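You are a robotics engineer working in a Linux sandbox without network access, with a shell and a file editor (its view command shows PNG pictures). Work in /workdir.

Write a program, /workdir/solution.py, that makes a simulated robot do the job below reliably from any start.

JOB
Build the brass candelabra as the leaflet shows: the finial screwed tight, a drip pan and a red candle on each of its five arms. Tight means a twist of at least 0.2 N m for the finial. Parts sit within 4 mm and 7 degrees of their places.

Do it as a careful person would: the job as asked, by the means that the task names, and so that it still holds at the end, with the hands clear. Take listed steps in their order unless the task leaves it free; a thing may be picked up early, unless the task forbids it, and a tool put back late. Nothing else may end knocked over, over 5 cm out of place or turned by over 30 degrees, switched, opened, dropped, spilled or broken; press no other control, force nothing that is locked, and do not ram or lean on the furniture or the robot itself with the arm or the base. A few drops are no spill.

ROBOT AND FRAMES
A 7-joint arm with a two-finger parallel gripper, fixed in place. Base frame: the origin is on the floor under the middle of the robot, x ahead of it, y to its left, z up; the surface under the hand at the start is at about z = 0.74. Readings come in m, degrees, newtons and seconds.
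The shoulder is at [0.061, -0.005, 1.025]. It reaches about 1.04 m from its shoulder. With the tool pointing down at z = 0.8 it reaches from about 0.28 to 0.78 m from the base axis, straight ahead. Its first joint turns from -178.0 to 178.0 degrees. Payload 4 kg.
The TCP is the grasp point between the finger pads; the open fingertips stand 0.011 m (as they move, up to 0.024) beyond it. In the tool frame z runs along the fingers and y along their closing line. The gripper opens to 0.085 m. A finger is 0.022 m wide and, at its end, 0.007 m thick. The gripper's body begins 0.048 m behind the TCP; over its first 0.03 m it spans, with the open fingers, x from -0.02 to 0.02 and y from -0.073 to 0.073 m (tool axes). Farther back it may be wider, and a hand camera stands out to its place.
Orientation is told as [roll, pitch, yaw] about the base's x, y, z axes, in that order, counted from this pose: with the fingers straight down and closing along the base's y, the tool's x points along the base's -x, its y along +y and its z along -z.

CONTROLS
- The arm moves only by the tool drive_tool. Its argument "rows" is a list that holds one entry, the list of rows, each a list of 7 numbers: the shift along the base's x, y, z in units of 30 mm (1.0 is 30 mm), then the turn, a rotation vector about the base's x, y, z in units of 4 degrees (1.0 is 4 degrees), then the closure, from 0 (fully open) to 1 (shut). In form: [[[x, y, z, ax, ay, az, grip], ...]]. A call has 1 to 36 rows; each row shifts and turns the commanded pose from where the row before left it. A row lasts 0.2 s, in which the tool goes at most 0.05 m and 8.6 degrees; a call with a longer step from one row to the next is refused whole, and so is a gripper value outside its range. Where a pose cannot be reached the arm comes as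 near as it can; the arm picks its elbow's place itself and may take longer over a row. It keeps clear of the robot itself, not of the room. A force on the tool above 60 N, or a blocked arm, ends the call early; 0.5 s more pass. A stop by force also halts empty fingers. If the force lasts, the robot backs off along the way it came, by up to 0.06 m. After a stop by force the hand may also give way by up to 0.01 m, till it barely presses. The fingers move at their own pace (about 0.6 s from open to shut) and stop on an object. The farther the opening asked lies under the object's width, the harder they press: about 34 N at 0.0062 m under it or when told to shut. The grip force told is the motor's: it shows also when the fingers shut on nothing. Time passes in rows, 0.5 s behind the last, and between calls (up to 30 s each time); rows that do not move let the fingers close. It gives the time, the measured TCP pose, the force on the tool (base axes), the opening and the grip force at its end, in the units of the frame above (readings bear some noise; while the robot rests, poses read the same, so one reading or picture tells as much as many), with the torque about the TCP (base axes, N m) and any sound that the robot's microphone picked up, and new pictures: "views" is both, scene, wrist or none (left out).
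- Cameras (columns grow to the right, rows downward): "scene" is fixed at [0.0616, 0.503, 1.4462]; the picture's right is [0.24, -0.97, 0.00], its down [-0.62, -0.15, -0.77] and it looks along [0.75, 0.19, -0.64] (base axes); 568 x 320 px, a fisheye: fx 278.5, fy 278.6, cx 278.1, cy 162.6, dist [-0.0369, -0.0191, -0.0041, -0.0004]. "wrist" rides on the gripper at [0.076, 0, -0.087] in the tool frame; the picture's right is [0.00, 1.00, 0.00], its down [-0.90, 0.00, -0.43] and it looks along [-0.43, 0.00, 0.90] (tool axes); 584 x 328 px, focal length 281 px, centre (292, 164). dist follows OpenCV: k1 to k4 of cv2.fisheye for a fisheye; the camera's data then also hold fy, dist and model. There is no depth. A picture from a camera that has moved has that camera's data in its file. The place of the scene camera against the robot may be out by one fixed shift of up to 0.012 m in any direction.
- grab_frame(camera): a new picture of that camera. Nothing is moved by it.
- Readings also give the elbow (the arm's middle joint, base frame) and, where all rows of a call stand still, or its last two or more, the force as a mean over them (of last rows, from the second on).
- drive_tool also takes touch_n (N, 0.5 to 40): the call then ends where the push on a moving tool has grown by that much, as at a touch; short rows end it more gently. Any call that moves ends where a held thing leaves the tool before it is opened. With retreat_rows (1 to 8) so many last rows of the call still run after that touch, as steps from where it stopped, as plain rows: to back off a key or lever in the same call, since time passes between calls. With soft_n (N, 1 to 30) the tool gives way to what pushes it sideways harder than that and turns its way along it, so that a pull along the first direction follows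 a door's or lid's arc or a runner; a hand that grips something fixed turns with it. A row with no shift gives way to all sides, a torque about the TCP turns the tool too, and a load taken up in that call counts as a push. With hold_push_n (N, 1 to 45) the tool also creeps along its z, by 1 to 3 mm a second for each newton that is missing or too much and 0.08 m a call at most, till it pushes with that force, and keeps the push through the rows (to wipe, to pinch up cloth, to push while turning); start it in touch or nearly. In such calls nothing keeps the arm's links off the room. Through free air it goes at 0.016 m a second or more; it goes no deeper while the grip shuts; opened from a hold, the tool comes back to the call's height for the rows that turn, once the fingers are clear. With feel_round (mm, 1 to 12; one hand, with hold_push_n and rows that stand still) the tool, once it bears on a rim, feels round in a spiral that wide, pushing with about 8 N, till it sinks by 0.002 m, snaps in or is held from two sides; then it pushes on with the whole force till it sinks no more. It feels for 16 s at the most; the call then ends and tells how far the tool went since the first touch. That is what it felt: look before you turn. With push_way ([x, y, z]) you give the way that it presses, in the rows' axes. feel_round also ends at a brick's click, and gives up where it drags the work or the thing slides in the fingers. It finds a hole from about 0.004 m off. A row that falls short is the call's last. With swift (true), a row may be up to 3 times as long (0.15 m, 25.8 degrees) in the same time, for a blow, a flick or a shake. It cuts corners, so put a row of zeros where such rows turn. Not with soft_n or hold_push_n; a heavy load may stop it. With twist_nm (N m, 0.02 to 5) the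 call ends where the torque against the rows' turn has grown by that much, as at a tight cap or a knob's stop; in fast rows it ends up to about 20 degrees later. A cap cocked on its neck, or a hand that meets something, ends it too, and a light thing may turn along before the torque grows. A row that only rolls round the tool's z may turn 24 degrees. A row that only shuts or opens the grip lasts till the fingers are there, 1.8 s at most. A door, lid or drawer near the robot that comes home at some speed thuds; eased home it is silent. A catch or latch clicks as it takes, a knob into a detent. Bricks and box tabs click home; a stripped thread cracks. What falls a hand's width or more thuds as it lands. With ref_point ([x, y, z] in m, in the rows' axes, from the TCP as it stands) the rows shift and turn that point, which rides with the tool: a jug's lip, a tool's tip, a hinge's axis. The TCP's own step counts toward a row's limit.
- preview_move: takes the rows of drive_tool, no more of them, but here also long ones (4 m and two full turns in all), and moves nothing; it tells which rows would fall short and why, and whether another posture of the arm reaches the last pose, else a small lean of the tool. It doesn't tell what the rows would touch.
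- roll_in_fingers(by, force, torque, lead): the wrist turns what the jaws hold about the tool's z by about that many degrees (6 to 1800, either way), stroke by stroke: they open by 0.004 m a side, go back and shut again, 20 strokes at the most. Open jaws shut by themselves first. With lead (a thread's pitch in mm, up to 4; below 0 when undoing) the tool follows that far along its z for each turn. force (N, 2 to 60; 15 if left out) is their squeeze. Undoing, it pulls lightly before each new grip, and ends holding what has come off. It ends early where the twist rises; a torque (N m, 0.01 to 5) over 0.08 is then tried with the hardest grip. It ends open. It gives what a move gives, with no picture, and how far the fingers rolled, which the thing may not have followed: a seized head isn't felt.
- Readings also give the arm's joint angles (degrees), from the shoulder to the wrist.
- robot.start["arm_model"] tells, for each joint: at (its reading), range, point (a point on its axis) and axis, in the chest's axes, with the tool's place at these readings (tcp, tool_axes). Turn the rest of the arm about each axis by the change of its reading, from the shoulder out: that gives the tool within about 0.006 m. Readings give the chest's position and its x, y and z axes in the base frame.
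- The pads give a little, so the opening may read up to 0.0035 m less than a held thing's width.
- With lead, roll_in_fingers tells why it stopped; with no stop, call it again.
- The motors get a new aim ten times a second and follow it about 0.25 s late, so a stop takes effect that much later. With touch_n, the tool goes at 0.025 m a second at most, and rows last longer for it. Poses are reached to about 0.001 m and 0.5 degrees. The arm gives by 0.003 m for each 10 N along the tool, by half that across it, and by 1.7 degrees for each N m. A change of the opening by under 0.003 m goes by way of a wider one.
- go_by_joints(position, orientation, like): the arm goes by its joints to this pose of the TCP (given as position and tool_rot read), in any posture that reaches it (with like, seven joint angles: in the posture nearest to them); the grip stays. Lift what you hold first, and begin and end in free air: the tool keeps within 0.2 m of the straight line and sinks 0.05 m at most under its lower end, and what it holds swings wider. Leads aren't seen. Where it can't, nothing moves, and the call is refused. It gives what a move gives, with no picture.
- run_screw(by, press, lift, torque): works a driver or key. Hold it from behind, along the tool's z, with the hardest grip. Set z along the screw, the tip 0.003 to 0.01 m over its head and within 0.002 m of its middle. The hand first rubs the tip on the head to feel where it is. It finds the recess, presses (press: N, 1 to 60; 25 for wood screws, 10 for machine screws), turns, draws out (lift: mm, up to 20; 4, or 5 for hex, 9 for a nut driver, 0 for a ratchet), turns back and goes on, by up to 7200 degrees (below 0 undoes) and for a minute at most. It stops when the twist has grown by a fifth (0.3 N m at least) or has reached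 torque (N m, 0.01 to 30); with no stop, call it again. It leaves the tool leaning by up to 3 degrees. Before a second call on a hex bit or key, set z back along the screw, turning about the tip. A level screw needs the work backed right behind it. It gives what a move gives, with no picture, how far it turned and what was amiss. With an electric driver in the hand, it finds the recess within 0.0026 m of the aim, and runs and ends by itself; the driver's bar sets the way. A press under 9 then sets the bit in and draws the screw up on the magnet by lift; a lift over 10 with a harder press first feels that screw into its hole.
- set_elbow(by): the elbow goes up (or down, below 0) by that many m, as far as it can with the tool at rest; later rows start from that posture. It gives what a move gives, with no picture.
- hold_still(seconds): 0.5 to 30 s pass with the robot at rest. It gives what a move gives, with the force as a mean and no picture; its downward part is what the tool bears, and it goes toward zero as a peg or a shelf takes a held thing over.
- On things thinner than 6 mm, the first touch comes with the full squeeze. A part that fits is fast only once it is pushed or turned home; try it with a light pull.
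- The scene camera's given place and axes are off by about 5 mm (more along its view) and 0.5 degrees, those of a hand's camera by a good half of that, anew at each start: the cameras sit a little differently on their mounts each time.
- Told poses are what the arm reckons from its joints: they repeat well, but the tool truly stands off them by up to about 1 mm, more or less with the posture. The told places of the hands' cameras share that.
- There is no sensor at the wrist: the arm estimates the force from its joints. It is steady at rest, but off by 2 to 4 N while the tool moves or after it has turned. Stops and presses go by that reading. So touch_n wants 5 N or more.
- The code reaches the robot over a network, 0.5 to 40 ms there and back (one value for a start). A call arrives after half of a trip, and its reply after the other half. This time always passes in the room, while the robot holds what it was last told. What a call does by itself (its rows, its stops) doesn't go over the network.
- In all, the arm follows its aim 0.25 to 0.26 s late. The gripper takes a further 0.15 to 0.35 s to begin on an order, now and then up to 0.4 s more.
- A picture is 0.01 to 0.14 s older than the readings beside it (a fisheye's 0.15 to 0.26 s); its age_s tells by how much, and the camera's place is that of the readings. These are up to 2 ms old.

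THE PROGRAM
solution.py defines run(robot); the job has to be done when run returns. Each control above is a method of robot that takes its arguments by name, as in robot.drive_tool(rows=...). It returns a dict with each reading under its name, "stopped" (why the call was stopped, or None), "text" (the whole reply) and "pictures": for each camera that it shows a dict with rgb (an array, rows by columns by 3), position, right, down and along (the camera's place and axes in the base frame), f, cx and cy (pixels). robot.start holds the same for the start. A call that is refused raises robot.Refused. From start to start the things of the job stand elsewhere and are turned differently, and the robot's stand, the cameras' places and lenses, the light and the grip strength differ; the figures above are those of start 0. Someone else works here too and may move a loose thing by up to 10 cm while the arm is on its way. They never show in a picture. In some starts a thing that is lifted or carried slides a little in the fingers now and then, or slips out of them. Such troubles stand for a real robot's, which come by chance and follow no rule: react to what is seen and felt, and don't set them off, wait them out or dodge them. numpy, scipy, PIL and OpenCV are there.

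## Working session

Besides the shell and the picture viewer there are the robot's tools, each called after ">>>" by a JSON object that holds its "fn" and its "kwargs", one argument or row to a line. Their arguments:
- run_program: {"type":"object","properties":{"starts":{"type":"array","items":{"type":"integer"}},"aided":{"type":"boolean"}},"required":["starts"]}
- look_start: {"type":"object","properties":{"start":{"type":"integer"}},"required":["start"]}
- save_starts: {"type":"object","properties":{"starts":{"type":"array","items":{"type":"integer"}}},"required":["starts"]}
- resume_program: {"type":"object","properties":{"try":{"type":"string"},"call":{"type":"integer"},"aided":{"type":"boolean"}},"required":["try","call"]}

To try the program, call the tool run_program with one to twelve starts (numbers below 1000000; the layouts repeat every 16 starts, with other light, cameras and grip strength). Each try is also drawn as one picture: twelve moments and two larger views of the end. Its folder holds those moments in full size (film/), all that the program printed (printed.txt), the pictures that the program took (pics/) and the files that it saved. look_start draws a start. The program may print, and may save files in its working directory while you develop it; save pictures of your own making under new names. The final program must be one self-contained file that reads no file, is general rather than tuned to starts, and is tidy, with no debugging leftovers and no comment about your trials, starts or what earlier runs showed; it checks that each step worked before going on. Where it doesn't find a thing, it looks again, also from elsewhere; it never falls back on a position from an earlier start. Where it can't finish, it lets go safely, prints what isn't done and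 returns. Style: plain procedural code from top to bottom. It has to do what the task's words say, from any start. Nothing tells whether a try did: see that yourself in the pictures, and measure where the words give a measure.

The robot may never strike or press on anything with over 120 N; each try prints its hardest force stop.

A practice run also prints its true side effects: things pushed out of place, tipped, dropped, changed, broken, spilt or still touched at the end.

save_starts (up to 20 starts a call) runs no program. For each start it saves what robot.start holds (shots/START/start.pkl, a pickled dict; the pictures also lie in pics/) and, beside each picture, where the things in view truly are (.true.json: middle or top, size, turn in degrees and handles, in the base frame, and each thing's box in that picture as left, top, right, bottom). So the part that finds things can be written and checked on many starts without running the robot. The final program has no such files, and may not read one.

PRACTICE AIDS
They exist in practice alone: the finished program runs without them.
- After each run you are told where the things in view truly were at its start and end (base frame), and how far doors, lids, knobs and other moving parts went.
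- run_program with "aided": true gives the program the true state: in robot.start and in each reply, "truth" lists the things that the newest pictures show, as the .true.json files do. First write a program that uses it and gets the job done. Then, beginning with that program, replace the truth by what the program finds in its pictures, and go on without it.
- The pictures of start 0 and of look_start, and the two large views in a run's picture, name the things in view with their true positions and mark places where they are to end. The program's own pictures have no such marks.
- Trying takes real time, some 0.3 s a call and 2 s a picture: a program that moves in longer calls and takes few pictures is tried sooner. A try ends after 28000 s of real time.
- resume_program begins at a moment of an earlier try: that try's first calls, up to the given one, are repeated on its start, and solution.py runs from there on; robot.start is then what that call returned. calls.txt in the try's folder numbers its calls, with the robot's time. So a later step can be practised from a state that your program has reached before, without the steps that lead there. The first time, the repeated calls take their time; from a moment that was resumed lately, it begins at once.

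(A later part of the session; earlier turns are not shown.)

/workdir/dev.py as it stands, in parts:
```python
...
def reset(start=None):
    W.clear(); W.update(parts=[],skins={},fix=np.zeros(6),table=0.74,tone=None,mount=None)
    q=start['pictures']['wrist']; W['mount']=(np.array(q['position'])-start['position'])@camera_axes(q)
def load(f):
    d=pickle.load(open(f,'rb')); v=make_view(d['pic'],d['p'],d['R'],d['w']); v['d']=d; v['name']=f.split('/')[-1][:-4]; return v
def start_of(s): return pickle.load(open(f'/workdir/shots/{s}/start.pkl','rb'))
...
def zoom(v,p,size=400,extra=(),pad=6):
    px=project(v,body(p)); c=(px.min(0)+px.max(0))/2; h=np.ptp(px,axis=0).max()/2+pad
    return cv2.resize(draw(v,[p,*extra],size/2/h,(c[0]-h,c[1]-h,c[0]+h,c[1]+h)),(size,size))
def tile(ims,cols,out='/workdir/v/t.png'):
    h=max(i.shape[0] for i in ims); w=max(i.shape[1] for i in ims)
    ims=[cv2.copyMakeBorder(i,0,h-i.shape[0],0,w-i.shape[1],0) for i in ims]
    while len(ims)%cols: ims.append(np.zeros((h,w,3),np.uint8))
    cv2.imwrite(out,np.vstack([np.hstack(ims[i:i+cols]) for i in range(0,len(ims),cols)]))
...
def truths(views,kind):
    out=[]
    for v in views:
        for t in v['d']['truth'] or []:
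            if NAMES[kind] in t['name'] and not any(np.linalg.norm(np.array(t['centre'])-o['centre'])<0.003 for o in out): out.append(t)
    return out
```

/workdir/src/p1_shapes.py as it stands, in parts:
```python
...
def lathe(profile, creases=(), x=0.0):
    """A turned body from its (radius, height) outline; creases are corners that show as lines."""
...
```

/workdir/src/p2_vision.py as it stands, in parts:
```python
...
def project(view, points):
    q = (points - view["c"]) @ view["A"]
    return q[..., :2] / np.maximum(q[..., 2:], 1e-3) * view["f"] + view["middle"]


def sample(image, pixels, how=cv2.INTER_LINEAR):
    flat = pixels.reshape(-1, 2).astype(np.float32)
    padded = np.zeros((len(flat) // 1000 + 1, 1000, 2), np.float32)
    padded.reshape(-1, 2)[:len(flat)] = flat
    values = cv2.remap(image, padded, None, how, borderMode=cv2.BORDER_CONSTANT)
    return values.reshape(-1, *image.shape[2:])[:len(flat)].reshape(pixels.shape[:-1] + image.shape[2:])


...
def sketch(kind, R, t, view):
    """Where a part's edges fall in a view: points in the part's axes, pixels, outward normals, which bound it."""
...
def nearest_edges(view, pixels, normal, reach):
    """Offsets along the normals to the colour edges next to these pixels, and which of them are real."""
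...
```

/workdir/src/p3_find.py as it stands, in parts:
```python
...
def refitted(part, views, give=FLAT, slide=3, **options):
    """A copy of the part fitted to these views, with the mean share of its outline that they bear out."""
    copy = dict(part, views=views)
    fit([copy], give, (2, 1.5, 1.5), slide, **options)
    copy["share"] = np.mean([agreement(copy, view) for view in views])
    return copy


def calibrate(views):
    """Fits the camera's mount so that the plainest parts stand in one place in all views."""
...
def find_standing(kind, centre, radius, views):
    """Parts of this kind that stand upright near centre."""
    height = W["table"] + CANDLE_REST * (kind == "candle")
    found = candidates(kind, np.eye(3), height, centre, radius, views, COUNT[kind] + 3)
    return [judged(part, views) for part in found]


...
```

```bash
cd /workdir; grep -v '^ *q \|>> joints allow[^|]*$' runs/009_start0/printed.txt | cut -c1-230 | tail -95 | head -78
```

```text
sock 44.0
hover t 220.7 p [0.312, 0.5841, 0.9963] err [-0.1  0.4  1. ] rot [0.0, 50.4, -135.9] F [1.0, -0.2, -0.6] w 0.0 gf 26.6 stop None
low t 222.2 p [0.3183, 0.5908, 0.9328] err [ 6.2  7.1 24.5] rot [-0.9, 51.8, -136.9] F [6.6, 5.4, 31.1] w 0.0 gf 24.1 stop None
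enter t 223.8 p [0.3186, 0.5908, 0.9328] err [ 6.5  7.1 37.5] rot [-1.3, 51.9, -137.3] F [-0.4, -0.3, 0.4] w 0.0 gf 26.8 stop stopped in row 6: the force on the tool changed by as much as was asked; the commanded pose now lies on 
      >> joints allow a turn about the tool's z of: [280.0, -360.0] | stopped in row 6: the force on the tool changed by as much as was asked; the commanded pose now lies on the row's line, as far along as the tool got
feel t 241.0 p [0.318, 0.5973, 0.9328] err [-0.6  6.5  0. ] rot [-1.0, 52.1, -137.7] F [0.1, -1.0, 6.5] w 0.0 gf 26.5 stop None
      >> mean force: [0.18, -1.44, 5.2] | joints allow a turn about the tool's z of: [230.0, -360.0] | the tool went since the first touch: [-0.0006, 0.0064, 0.0]
[0.00586952 0.01356271 0.05247064]
insert t 242.1 p [0.3179, 0.5971, 0.9329] err [ 5.8 13.4 51.6] rot [-1.3, 52.1, -138.0] F [-0.2, 0.9, 0.8] w 0.0 gf 27.1 stop stopped in row 1: the force on the tool changed by as much as was asked; the commanded pose now lies on 
      >> joints allow a turn about the tool's z of: [230.0, -310.0] | stopped in row 1: the force on the tool changed by as much as was asked; the commanded pose now lies on the row's line, as far along as the tool got
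      T five socket hub [0.303, 0.576, 0.842] yaw 44.0 tilt 0 [0.831, 0.853]
      T hub cover [0.232, 0.335, 0.745] yaw -24.0 tilt 0 [0.74, 0.751]
open t 243.8 p [0.3183, 0.5974, 0.9326] err [ 0.4  0.3 -0.3] rot [-1.4, 52.1, -138.0] F [-1.9, 0.5, -0.5] w 0.0168 gf 0.0 stop None
      >> mean force: [-1.63, 0.52, -0.03] | joints allow a turn about the tool's z of: [230.0, -310.0]
away t 247.4 p [0.3182, 0.5972, 0.9988] err [ 0.2 -0.2 -1. ] rot [-1.1, 51.6, -137.8] F [-1.2, 1.8, -2.3] w 0.0707 gf 0.0 stop None
      >> mean force: [-1.3, 1.91, -2.25] | joints allow a turn about the tool's z of: [250.0, -100.0]
      T five socket hub [0.303, 0.576, 0.842] yaw 44.0 tilt 0 [0.831, 0.853]
      T hub cover [0.232, 0.335, 0.745] yaw -24.0 tilt 0 [0.74, 0.751]
   wanted [ 71.  18.   0.  88.   5.  55. -13.]
flip t 255.7 p [0.2503, 0.4997, 1.0493] err [ 0.3 -0.3 -0.7] rot [-0.2, 20.0, -120.0] F [-1.6, 3.1, 0.3] w 0.0707 gf 0.1 stop None
      T five socket hub [0.303, 0.576, 0.842] yaw 44.0 tilt 0 [0.831, 0.853]
      T hub cover [0.232, 0.335, 0.745] yaw -24.0 tilt 0 [0.74, 0.751]
      T candelabra arm [-0.024, 0.825, 0.791] yaw 36.0 tilt 3 [0.749, 0.833]
      T candelabra arm [0.371, 0.539, 0.845] yaw -28.0 tilt 1 [0.805, 0.885]
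      T candelabra arm [0.29, 0.499, 0.845] yaw -100.0 tilt 2 [0.805, 0.885]
      T candelabra arm [0.226, 0.565, 0.845] yaw -172.0 tilt 2 [0.805, 0.885]
      T candelabra arm [0.269, 0.645, 0.845] yaw 116.0 tilt 1 [0.805, 0.885]
down t 266.4 p [0.2355, 0.3404, 0.7631] err [ 0.1 -0.6 -0.3] rot [0.1, 10.1, -124.9] F [-0.1, 0.1, -0.7] w 0.0707 gf 0.0 stop None
shut t 268.5 p [0.2354, 0.3407, 0.7632] err [-0.1 -0.1 -0.1] rot [0.2, 10.1, -124.9] F [0.8, -0.4, -0.6] w 0.05 gf 33.2 stop None
      >> mean force: [0.56, -0.68, -0.46] | joints allow a turn about the tool's z of: [240.0, -260.0]
lift t 270.2 p [0.2354, 0.3409, 1.0236] err [-0.  -0.1  0.2] rot [0.2, 10.0, -124.9] F [-0.3, -0.4, -4.1] w 0.05 gf 33.0 stop None
hover t 277.5 p [0.3068, 0.5808, 0.9647] err [-0.2 -0.1 -0.5] rot [0.1, 10.1, -125.0] F [0.2, -0.7, -3.1] w 0.05 gf 33.1 stop None
      T hub cover [0.302, 0.575, 0.947] yaw -24.0 tilt 0 [0.941, 0.953]
thread t 279.4 p [0.3067, 0.5814, 0.9507] err [-0.3  0.5 -0.5] rot [0.2, 10.1, -124.9] F [-0.1, 1.1, 1.5] w 0.05 gf 33.5 stop None
      T hub cover [0.302, 0.576, 0.933] yaw -24.0 tilt 0 [0.928, 0.939]
lower t 282.5 p [0.307, 0.5817, 0.8885] err [0.3 0.3 0.3] rot [0.2, 10.1, -124.9] F [1.3, 0.1, -1.9] w 0.05 gf 33.6 stop None
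      T five socket hub [0.303, 0.576, 0.842] yaw 44.0 tilt 0 [0.831, 0.853]
      T hub cover [0.303, 0.576, 0.871] yaw -24.0 tilt 0 [0.865, 0.876]
open t 284.2 p [0.306, 0.5815, 0.8874] err [-0.8  0.  -0.9] rot [0.2, 10.1, -124.9] F [2.3, -0.3, -2.1] w 0.0675 gf 0.1 stop None
      >> mean force: [2.28, -0.03, -1.53] | joints allow a turn about the tool's z of: [190.0, -220.0]
away t 285.5 p [0.3063, 0.5808, 1.0372] err [ 0.3 -0.7 -0.2] rot [0.2, 10.1, -124.9] F [-0.5, 2.2, -3.0] w 0.0675 gf 0.0 stop None
      T five socket hub [0.303, 0.576, 0.842] yaw 44.0 tilt 0 [0.831, 0.853]
      T hub cover [0.303, 0.576, 0.871] yaw -24.0 tilt 0 [0.865, 0.876]
      T candelabra arm [-0.024, 0.825, 0.791] yaw 36.0 tilt 3 [0.749, 0.833]
      T candelabra arm [0.371, 0.539, 0.845] yaw -28.0 tilt 1 [0.806, 0.885]
      T candelabra arm [0.29, 0.499, 0.845] yaw -100.0 tilt 1 [0.805, 0.885]
      T candelabra arm [0.226, 0.565, 0.845] yaw -172.0 tilt 2 [0.805, 0.885]
down t 292.1 p [0.2743, 0.4459, 0.8247] err [-0.2 -0.4 38.6] rot [-0.4, 1.3, -124.8] F [0.5, -4.9, 7.7] w 0.0444 gf 0.0 stop stopped in row 1: the force on the tool changed by as much as was asked; the commanded pose now lies on t
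      >> joints allow a turn about the tool's z of: [210.0, -230.0] | stopped in row 1: the force on the tool changed by as much as was asked; the commanded pose now lies on the row's line, as far along as the tool got
shut t 293.9 p [0.2743, 0.445, 0.8251] err [ 0.  -0.9  0.4] rot [-0.2, 0.8, -124.9] F [0.1, -5.2, 6.5] w 0.0339 gf 20.8 stop None
      >> mean force: [0.46, -5.38, 7.02] | joints allow a turn about the tool's z of: [210.0, -230.0]
lift t 295.4 p [0.274, 0.447, 1.0438] err [-0.5  0.7 -2.3] rot [0.2, -0.1, -124.9] F [1.2, -1.0, -1.6] w 0.0343 gf 19.6 stop None
      >> joints allow a turn about the tool's z of: [180.0, -230.0] | heard: thud
hover t 299.4 p [0.3026, 0.5742, 1.0271] err [-0.1  0.2  0. ] rot [-0.2, 0.8, -125.0] F [0.3, -1.0, 0.3] w 0.0343 gf 19.5 stop None
      T slim baluster [0.275, 0.446, 0.762] yaw -39.0 tilt 0 [0.74, 0.785]
thread t 301.5 p [0.3027, 0.5736, 1.0124] err [ 0.  -0.4 -0.7] rot [-0.2, 0.8, -125.0] F [0.0, 1.3, -2.1] w 0.0343 gf 20.2 stop None
      T slim baluster [0.275, 0.446, 0.762] yaw -39.0 tilt 0 [0.74, 0.785]
lower t 304.2 p [0.3025, 0.5735, 0.9603] err [-0.2 -0.1 -0.8] rot [-0.2, 0.8, -125.0] F [0.7, -1.5, 1.5] w 0.0343 gf 19.6 stop None
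      T five socket hub [0.303, 0.576, 0.842] yaw 43.0 tilt 0 [0.831, 0.853]
      T hub cover [0.401, 0.633, 0.745] yaw 161.0 tilt 0 [0.74, 0.751]
      T slim baluster [0.275, 0.446, 0.762] yaw -39.0 tilt 0 [0.74, 0.785]
open t 306.1 p [0.3025, 0.5735, 0.9603] err [-0.1 -0.1 -0.6] rot [-0.2, 0.8, -125.0] F [0.7, -0.9, 0.7] w 0.0409 gf 0.1 stop None
      >> mean force: [0.87, -1.22, 0.82] | joints allow a turn about the tool's z of: [180.0, -210.0] | heard: thud, thud
away t 308.0 p [0.3028, 0.5739, 1.1103] err [0.3 0.4 0. ] rot [-0.2, 0.8, -125.0] F [-0.1, -0.7, -1.5] w 0.0409 gf 0.0 stop None
      T five socket hub [0.303, 0.575, 0.842] yaw 43.0 tilt 0 [0.831, 0.853]
      T hub cover [0.401, 0.633, 0.745] yaw 161.0 tilt 0 [0.74, 0.751]
      T slim baluster [0.275, 0.446, 0.762] yaw -39.0 tilt 0 [0.74, 0.785]
      T candelabra arm [-0.024, 0.825, 0.791] yaw 36.0 tilt 3 [0.749, 0.833]
      T candelabra arm [0.371, 0.538, 0.845] yaw -29.0 tilt 1 [0.806, 0.885]
      T candelabra arm [0.192, 0.782, 0.752] yaw -15.0 tilt 75 [0.72, 0.783]
      T candelabra arm [0.227, 0.566, 0.845] yaw -173.0 tilt 1 [0.805, 0.885]
down t 316.3 p [0.3508, 0.4032, 0.7669] err [ 0.   0.2 -0.2] rot [-0.1, -0.1, -125.0] F [-0.4, -0.7, 0.9] w 0.0441 gf 0.0 stop None
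shut t 317.8 p [0.3509, 0.403, 0.767] err [ 0.1 -0.1 -0.1] rot [0.0, -0.1, -125.0] F [0.3, -0.7, 0.9] w 0.0262 gf 33.7 stop None
      >> mean force: [0.07, -0.58, 1.03] | joints allow a turn about the tool's z of: [220.0, -220.0]
lift t 319.6 p [0.3503, 0.4026, 1.0267] err [-0.5 -0.4 -0.4] rot [-0.1, -0.2, -124.9] F [-0.6, 0.7, -3.4] w 0.0262 gf 33.7 stop None
hover t 327.7 p [0.3028, 0.5753, 0.9687] err [-0.2  0.  -0.3] rot [0.0, -0.1, -125.0] F [-0.4, 0.9, -2.1] w 0.0262 gf 33.8 stop None
thread t 329.6 p [0.3033, 0.576, 0.9558] err [0.3 0.7 0.8] rot [0.0, 0.0, -125.0] F [0.7, -0.7, 2.2] w 0.0262 gf 33.5 stop None
roll t 388.6 p [0.3036, 0.5761, 0.9535] err [0.3 0.7 0.8] rot [0.0, 0.4, -125.5] F [1.6, 0.8, -0.7] w 0.0388 gf 0.1 stop None
```

```bash
cd /workdir; python - <<'E'
import pickle,numpy as np
for s in range(0,16,3):
    d=pickle.load(open(f'shots/{s}/start.pkl','rb')); m=d['arm_model']; print(d['chest position'],m['point'][0],m['point'][1],d['position'],d['joint angles'])
q=d['pictures']['wrist']; print({k:v for k,v in q.items() if k!='rgb'})
E
cat > t6.py <<'E'
from dev import *
reset(start_of(0)); V=[load(f'ds/0/s{i}.pkl') for i in (0,4,1,2,3,6,7,8)]; calibrate(V); print(W['fix'])
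ims=[]
for f,kind in (('004_start0/pan','pan'),('009_start0/cover1','pan'),('009_start0/finial1','pan'),('009_start0/finial0','finial'),('009_start0/finial1','finial'),('009_start0/finial2','finial'),('004_start0/foot','foot'),('004_start0/candle','candle')):
    v=load(f'runs/{f}.pkl')
    F=[p for p in find_standing(kind,BENCH,0.4,V) if p['merit']>0.6]
    p=min(F,key=lambda p:np.linalg.norm(project(v,p['t'])-[292,164]))
    if f.endswith('finial2'): p['t']=v['tcp']-[0,0,0.0269]
    p=refitted(p,[v]); print(f,p['t'],p['share']); ims.append(zoom(v,p,440,pad=10))
tile(ims,4)
E
python t6.py
```

```text
[-0.0, -0.0, 1.025] [0.06, 0.0, -0.1284] [0.0614, -0.0052, 0.0] [0.4475, 0.2473, 0.9838] [14.6, 26.1, -26.8, 87.7, 12.3, 69.2, 136.6]
[0.0001, -0.0, 1.0248] [0.06, 0.0, -0.1284] [0.0623, -0.0048, 0.0] [0.4643, 0.2818, 1.0099] [25.7, 27.7, -14.6, 77.8, 6.9, 75.4, 139.6]
[-0.0, -0.0001, 1.0247] [0.06, 0.0, -0.1284] [0.0653, -0.0006, 0.0] [-0.0389, 0.3742, 1.0656] [83.2, 12.7, -27.0, 90.0, 5.8, 78.7, 69.3]
[0.0, 0.0, 1.0249] [0.06, 0.0, -0.1284] [0.0603, -0.0054, 0.0] [0.4689, 0.2071, 1.0192] [3.3, 26.0, -36.2, 83.4, 15.5, 75.6, 139.4]
[0.0, -0.0001, 1.0248] [0.06, 0.0, -0.1284] [0.0648, -0.0024, 0.0] [0.2466, 0.3848, 1.0678] [63.9, 16.2, 0.0, 83.2, 0.0, 80.6, 116.0]
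[0.0001, -0.0001, 1.0248] [0.06, 0.0, -0.1284] [0.0629, -0.0046, 0.0] [0.4454, 0.3109, 0.9895] [32.1, 28.5, -10.7, 80.0, 5.3, 72.1, 136.9]
{'position': array([0.3686, 0.3097, 1.0763]), 'right': array([ 2.e-03,  1.e+00, -1.e-04]), 'down': array([ 0.9027, -0.0018,  0.4301]), 'along': array([ 4.301e-01, -9.000e-04, -9.027e-01]), 'f': 281.4, 'cx': 292.0, 'cy': 164.0, 'age_s': 0.042}
[-0.    0.   -0.01 -0.   -0.    0.01]
004_start0/pan [0.46 0.37 0.74] 0.4618320610687023
009_start0/cover1 [0.31 0.29 0.74] 0.32642487046632124
009_start0/finial1 [0.31 0.29 0.74] 0.0
009_start0/finial0 [0.35 0.4  0.74] 0.6893203883495146
009_start0/finial1 [0.35 0.4  0.74] 0.6842105263157895
009_start0/finial2 [0.28 0.52 0.96] 0.8043478260869565
004_start0/foot [0.3  0.58 0.74] 0.8457142857142858
004_start0/candle [0.53 0.43 0.75] 0.6496350364963503
```

View /workdir/v/t.png

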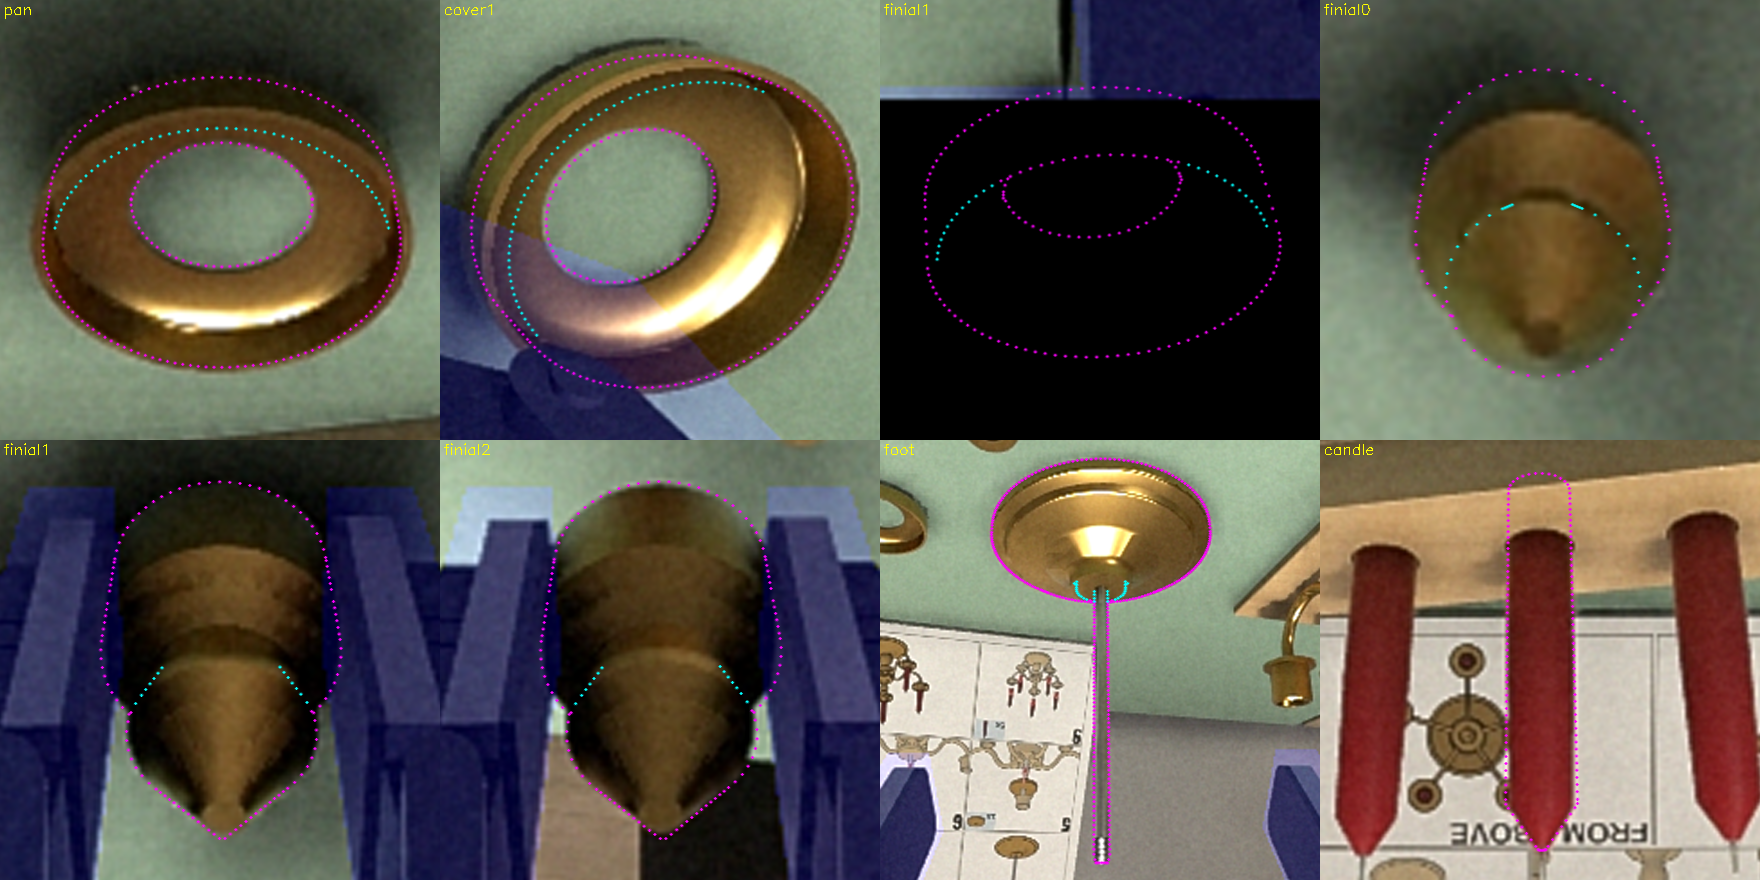

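```bash
cd /workdir; cat > t7.py <<'E'
from dev import *
reset(start_of(0)); V=[load(f'ds/0/s{i}.pkl') for i in (0,4,1,2,3,6,7,8,5)]; calibrate(V)
for k in ('pan','candle','slim','cover'): print(k,truths(V,k)[0])
def tune(kind,make,x0,files,steps=(0.8,0.4,0.2,0.1),near=None):
    x=np.array(x0,float); SHAPES[kind]=make(x)
    F=[p for p in find_standing(kind,BENCH,0.4,V) if p['merit']>0.55]; P=[]
    for f in files:
        v=load(f'runs/{f}.pkl'); p=dict(min(F,key=lambda p:np.linalg.norm(project(v,p['t'])-[292,164])))
        if f.endswith('finial2') or f.endswith('finial3'): p['t']=v['tcp']-[0,0,0.0269]
        P.append(refitted(p,[v]))
    P+=[refitted(p,[v]) for p in F[:3] for v in p['views'][:4]]
    def cost(x):
        SHAPES[kind]=make(x); c=0
        for p in P:
            v=p['views'][0]; q=refitted(p,[v],slide=0); _,px,n,_=sketch(kind,q['R'],q['t'],v); cl=sample(v['clear'],px,cv2.INTER_NEAREST)>0
            o,real=nearest_edges(v,px[cl],n[cl],2); c+=np.where(real,o**2/(o**2+0.6),0.9).mean()*math.sqrt(cl.sum())
        return c
    best=cost(x); print(best)
    for st in steps:
        for rep in range(2):
            for i in range(len(x)):
                for d in (st,-st):
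                    y=x.copy(); y[i]+=d; c=cost(y)
                    if c<best: best,x=c,y; break
        print(st,round(best,2),x)
    SHAPES[kind]=make(x)
    return [zoom(p['views'][0],refitted(p,p['views']),440,pad=10) for p in P[:4]]
ims=tune('pan',lambda x:lathe([(x[0],0),(x[1],0),(x[2],x[3]),(x[2],x[4]),(x[5],x[4]),(x[5],x[6]),(x[0],x[7])],[3,4]),[14,24,27.6,1,10,25.7,4,1.5],['004_start0/pan','009_start0/cover1','009_start0/cover0'])
ims+=tune('finial',lambda x:lathe([(0,0),(x[0],0),(x[0],x[1]),(x[2],x[3]),(x[4],x[5]),(x[6],x[7]),(x[8],x[9]),(0,x[9])],[2]),[13,12,10,19,7,23,9.5,28.7,1.2,41],['009_start0/finial0','009_start0/finial1','009_start0/finial2','009_start0/finial3'])
tile(ims,4)
E
time python t7.py
```

```text
pan {'name': 'drip pan', 'centre': [0.401, 0.487, 0.745], 'size': [0.056, 0.053, 0.011], 'yaw': -68.0, 'tilt': 0, 'foot_top_z': [0.74, 0.751]}
candle {'name': 'dinner candle', 'centre': [0.489, 0.453, 0.803], 'size': [0.019, 0.019, 0.11], 'yaw': -36.0, 'tilt': 0, 'foot_top_z': [0.748, 0.858]}
slim {'name': 'slim baluster', 'centre': [0.275, 0.446, 0.762], 'size': [0.028, 0.028, 0.045], 'yaw': -39.0, 'tilt': 0, 'foot_top_z': [0.74, 0.785]}
cover {'name': 'hub cover', 'centre': [0.232, 0.335, 0.745], 'size': [0.052, 0.052, 0.011], 'yaw': -24.0, 'tilt': 0, 'foot_top_z': [0.74, 0.751]}
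78.70415034694655
0.8 10.15 [14.  24.  26.  -0.6 11.6 27.3  3.2 -0.1]
0.4 3.05 [13.6 24.  25.6  0.2 11.6 28.1  2.8 -0.5]
0.2 1.6 [13.6 24.  25.8  0.4 11.8 28.5  3.  -0.1]
0.1 1.05 [13.6 24.  26.   0.4 11.7 28.5  3.  -0. ]
33.281434427322715
0.8 26.26 [13.  13.6 11.6 19.   7.8 22.2  9.5 27.9  0.4 41. ]
0.4 23.88 [13.4 13.2 11.2 19.   7.8 21.8  9.5 27.9 -0.  41. ]
0.2 23.75 [13.4 13.4 11.4 19.   7.8 22.   9.5 27.9 -0.  41. ]
0.1 23.63 [13.4 13.4 11.4 19.   7.8 21.9  9.5 27.8 -0.  41. ]
real	0m34.215s
user	0m34.224s
sys	0m0.224s
```

View /workdir/v/t.png

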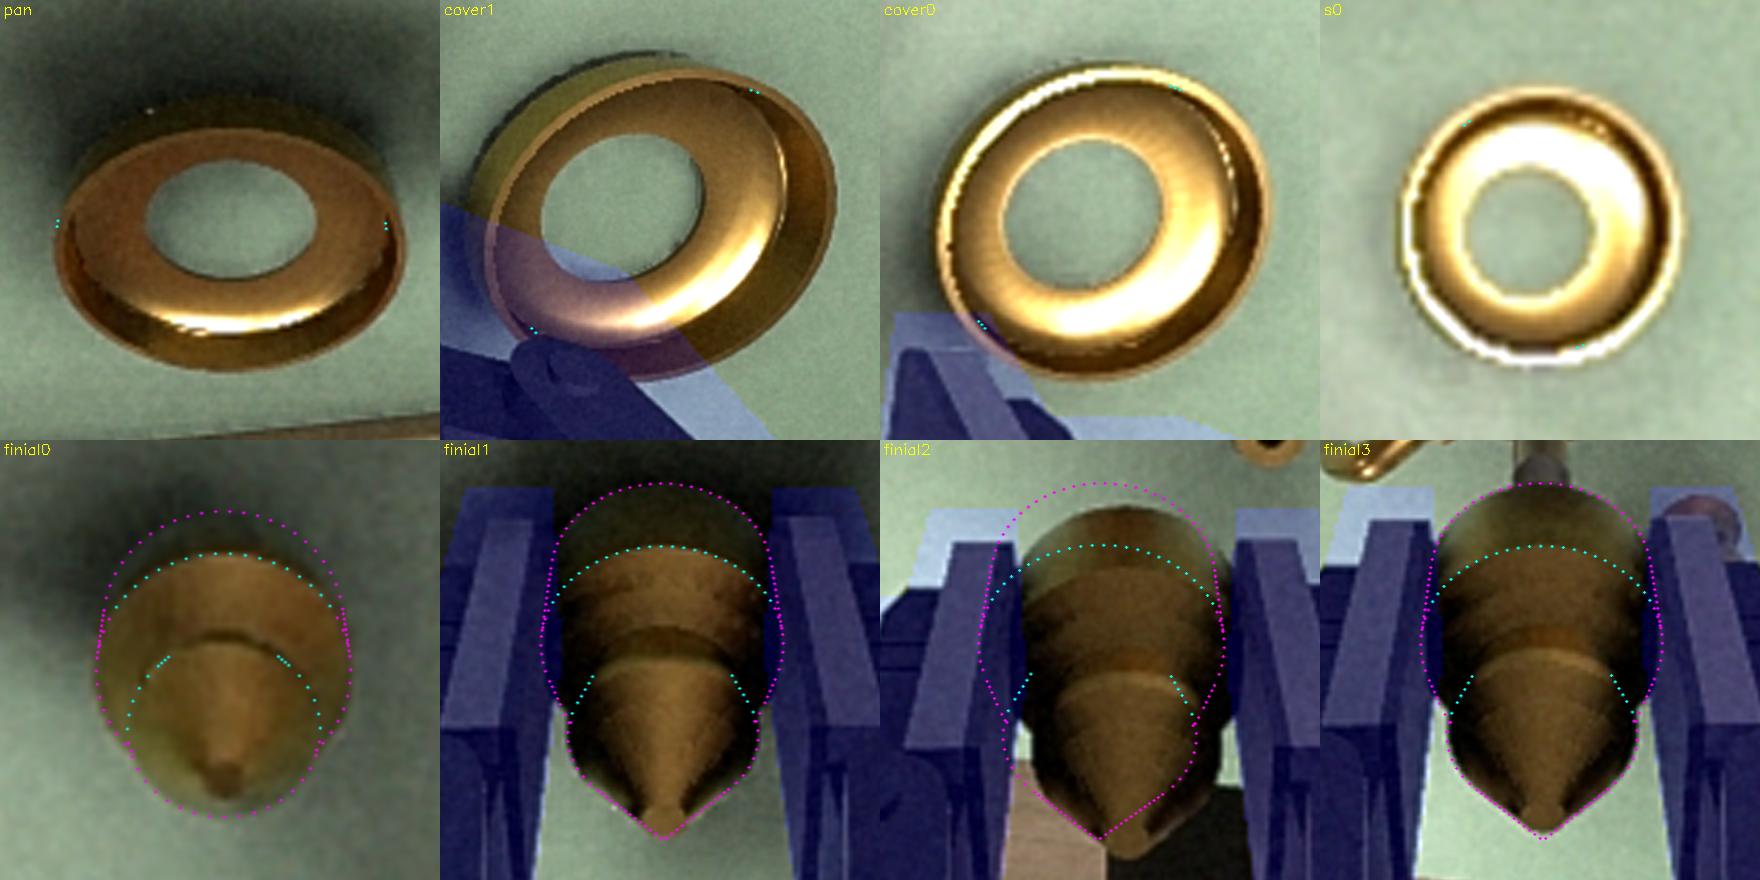

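```bash
cd /workdir; python - <<'E'
s=open('t7.py').read()
s=s.replace("*math.sqrt(cl.sum())","*(2 if p['views'][0]['name'][0]!='s' else 0.5)")
s=s.replace("lathe([(x[0],0),(x[1],0),(x[2],x[3]),(x[2],x[4]),(x[5],x[4]),(x[5],x[6]),(x[0],x[7])],[3,4]),[14,24,27.6,1,10,25.7,4,1.5]","lathe([(x[0],0),(x[1],0),(x[2],x[3]),(x[2]-x[4],x[3]),(x[1]-x[4],3),(x[0],max(x[5],0.8))],[2,3]),[14,26,27.8,11,2,1.5]")
s=s.replace("steps=(0.8,0.4,0.2,0.1)","steps=(0.5,0.25,0.1)")
s=s.replace("P.append(refitted(p,[v]))","P.append(refitted(p,[v],slide=0 if 'finial' in f else 3))").replace("refitted(p,p['views']),440","refitted(p,p['views'],slide=0),440")
open('t7.py','w').write(s)
E
python t7.py
```

```text
pan {'name': 'drip pan', 'centre': [0.401, 0.487, 0.745], 'size': [0.056, 0.053, 0.011], 'yaw': -68.0, 'tilt': 0, 'foot_top_z': [0.74, 0.751]}
candle {'name': 'dinner candle', 'centre': [0.489, 0.453, 0.803], 'size': [0.019, 0.019, 0.11], 'yaw': -36.0, 'tilt': 0, 'foot_top_z': [0.748, 0.858]}
slim {'name': 'slim baluster', 'centre': [0.275, 0.446, 0.762], 'size': [0.028, 0.028, 0.045], 'yaw': -39.0, 'tilt': 0, 'foot_top_z': [0.74, 0.785]}
cover {'name': 'hub cover', 'centre': [0.232, 0.335, 0.745], 'size': [0.052, 0.052, 0.011], 'yaw': -24.0, 'tilt': 0, 'foot_top_z': [0.74, 0.751]}
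4.520233997518538
0.5 3.69 [14.  26.  28.3 10.5  2.   1.5]
0.25 3.43 [14.25 26.25 28.3  10.    1.75  1.25]
0.1 3.32 [14.25 26.15 28.2  10.2   1.75  1.35]
4.479454980105523
0.5 3.72 [12.5 13.  10.5 18.   7.5 22.5  9.5 28.7  0.7 41. ]
0.25 3.23 [12.75 13.25 11.   18.5   7.75 22.75  9.5  28.45  0.45 41.  ]
0.1 2.95 [12.95 13.45 11.2  18.7   7.75 22.75  9.5  28.45  0.35 40.9 ]
```

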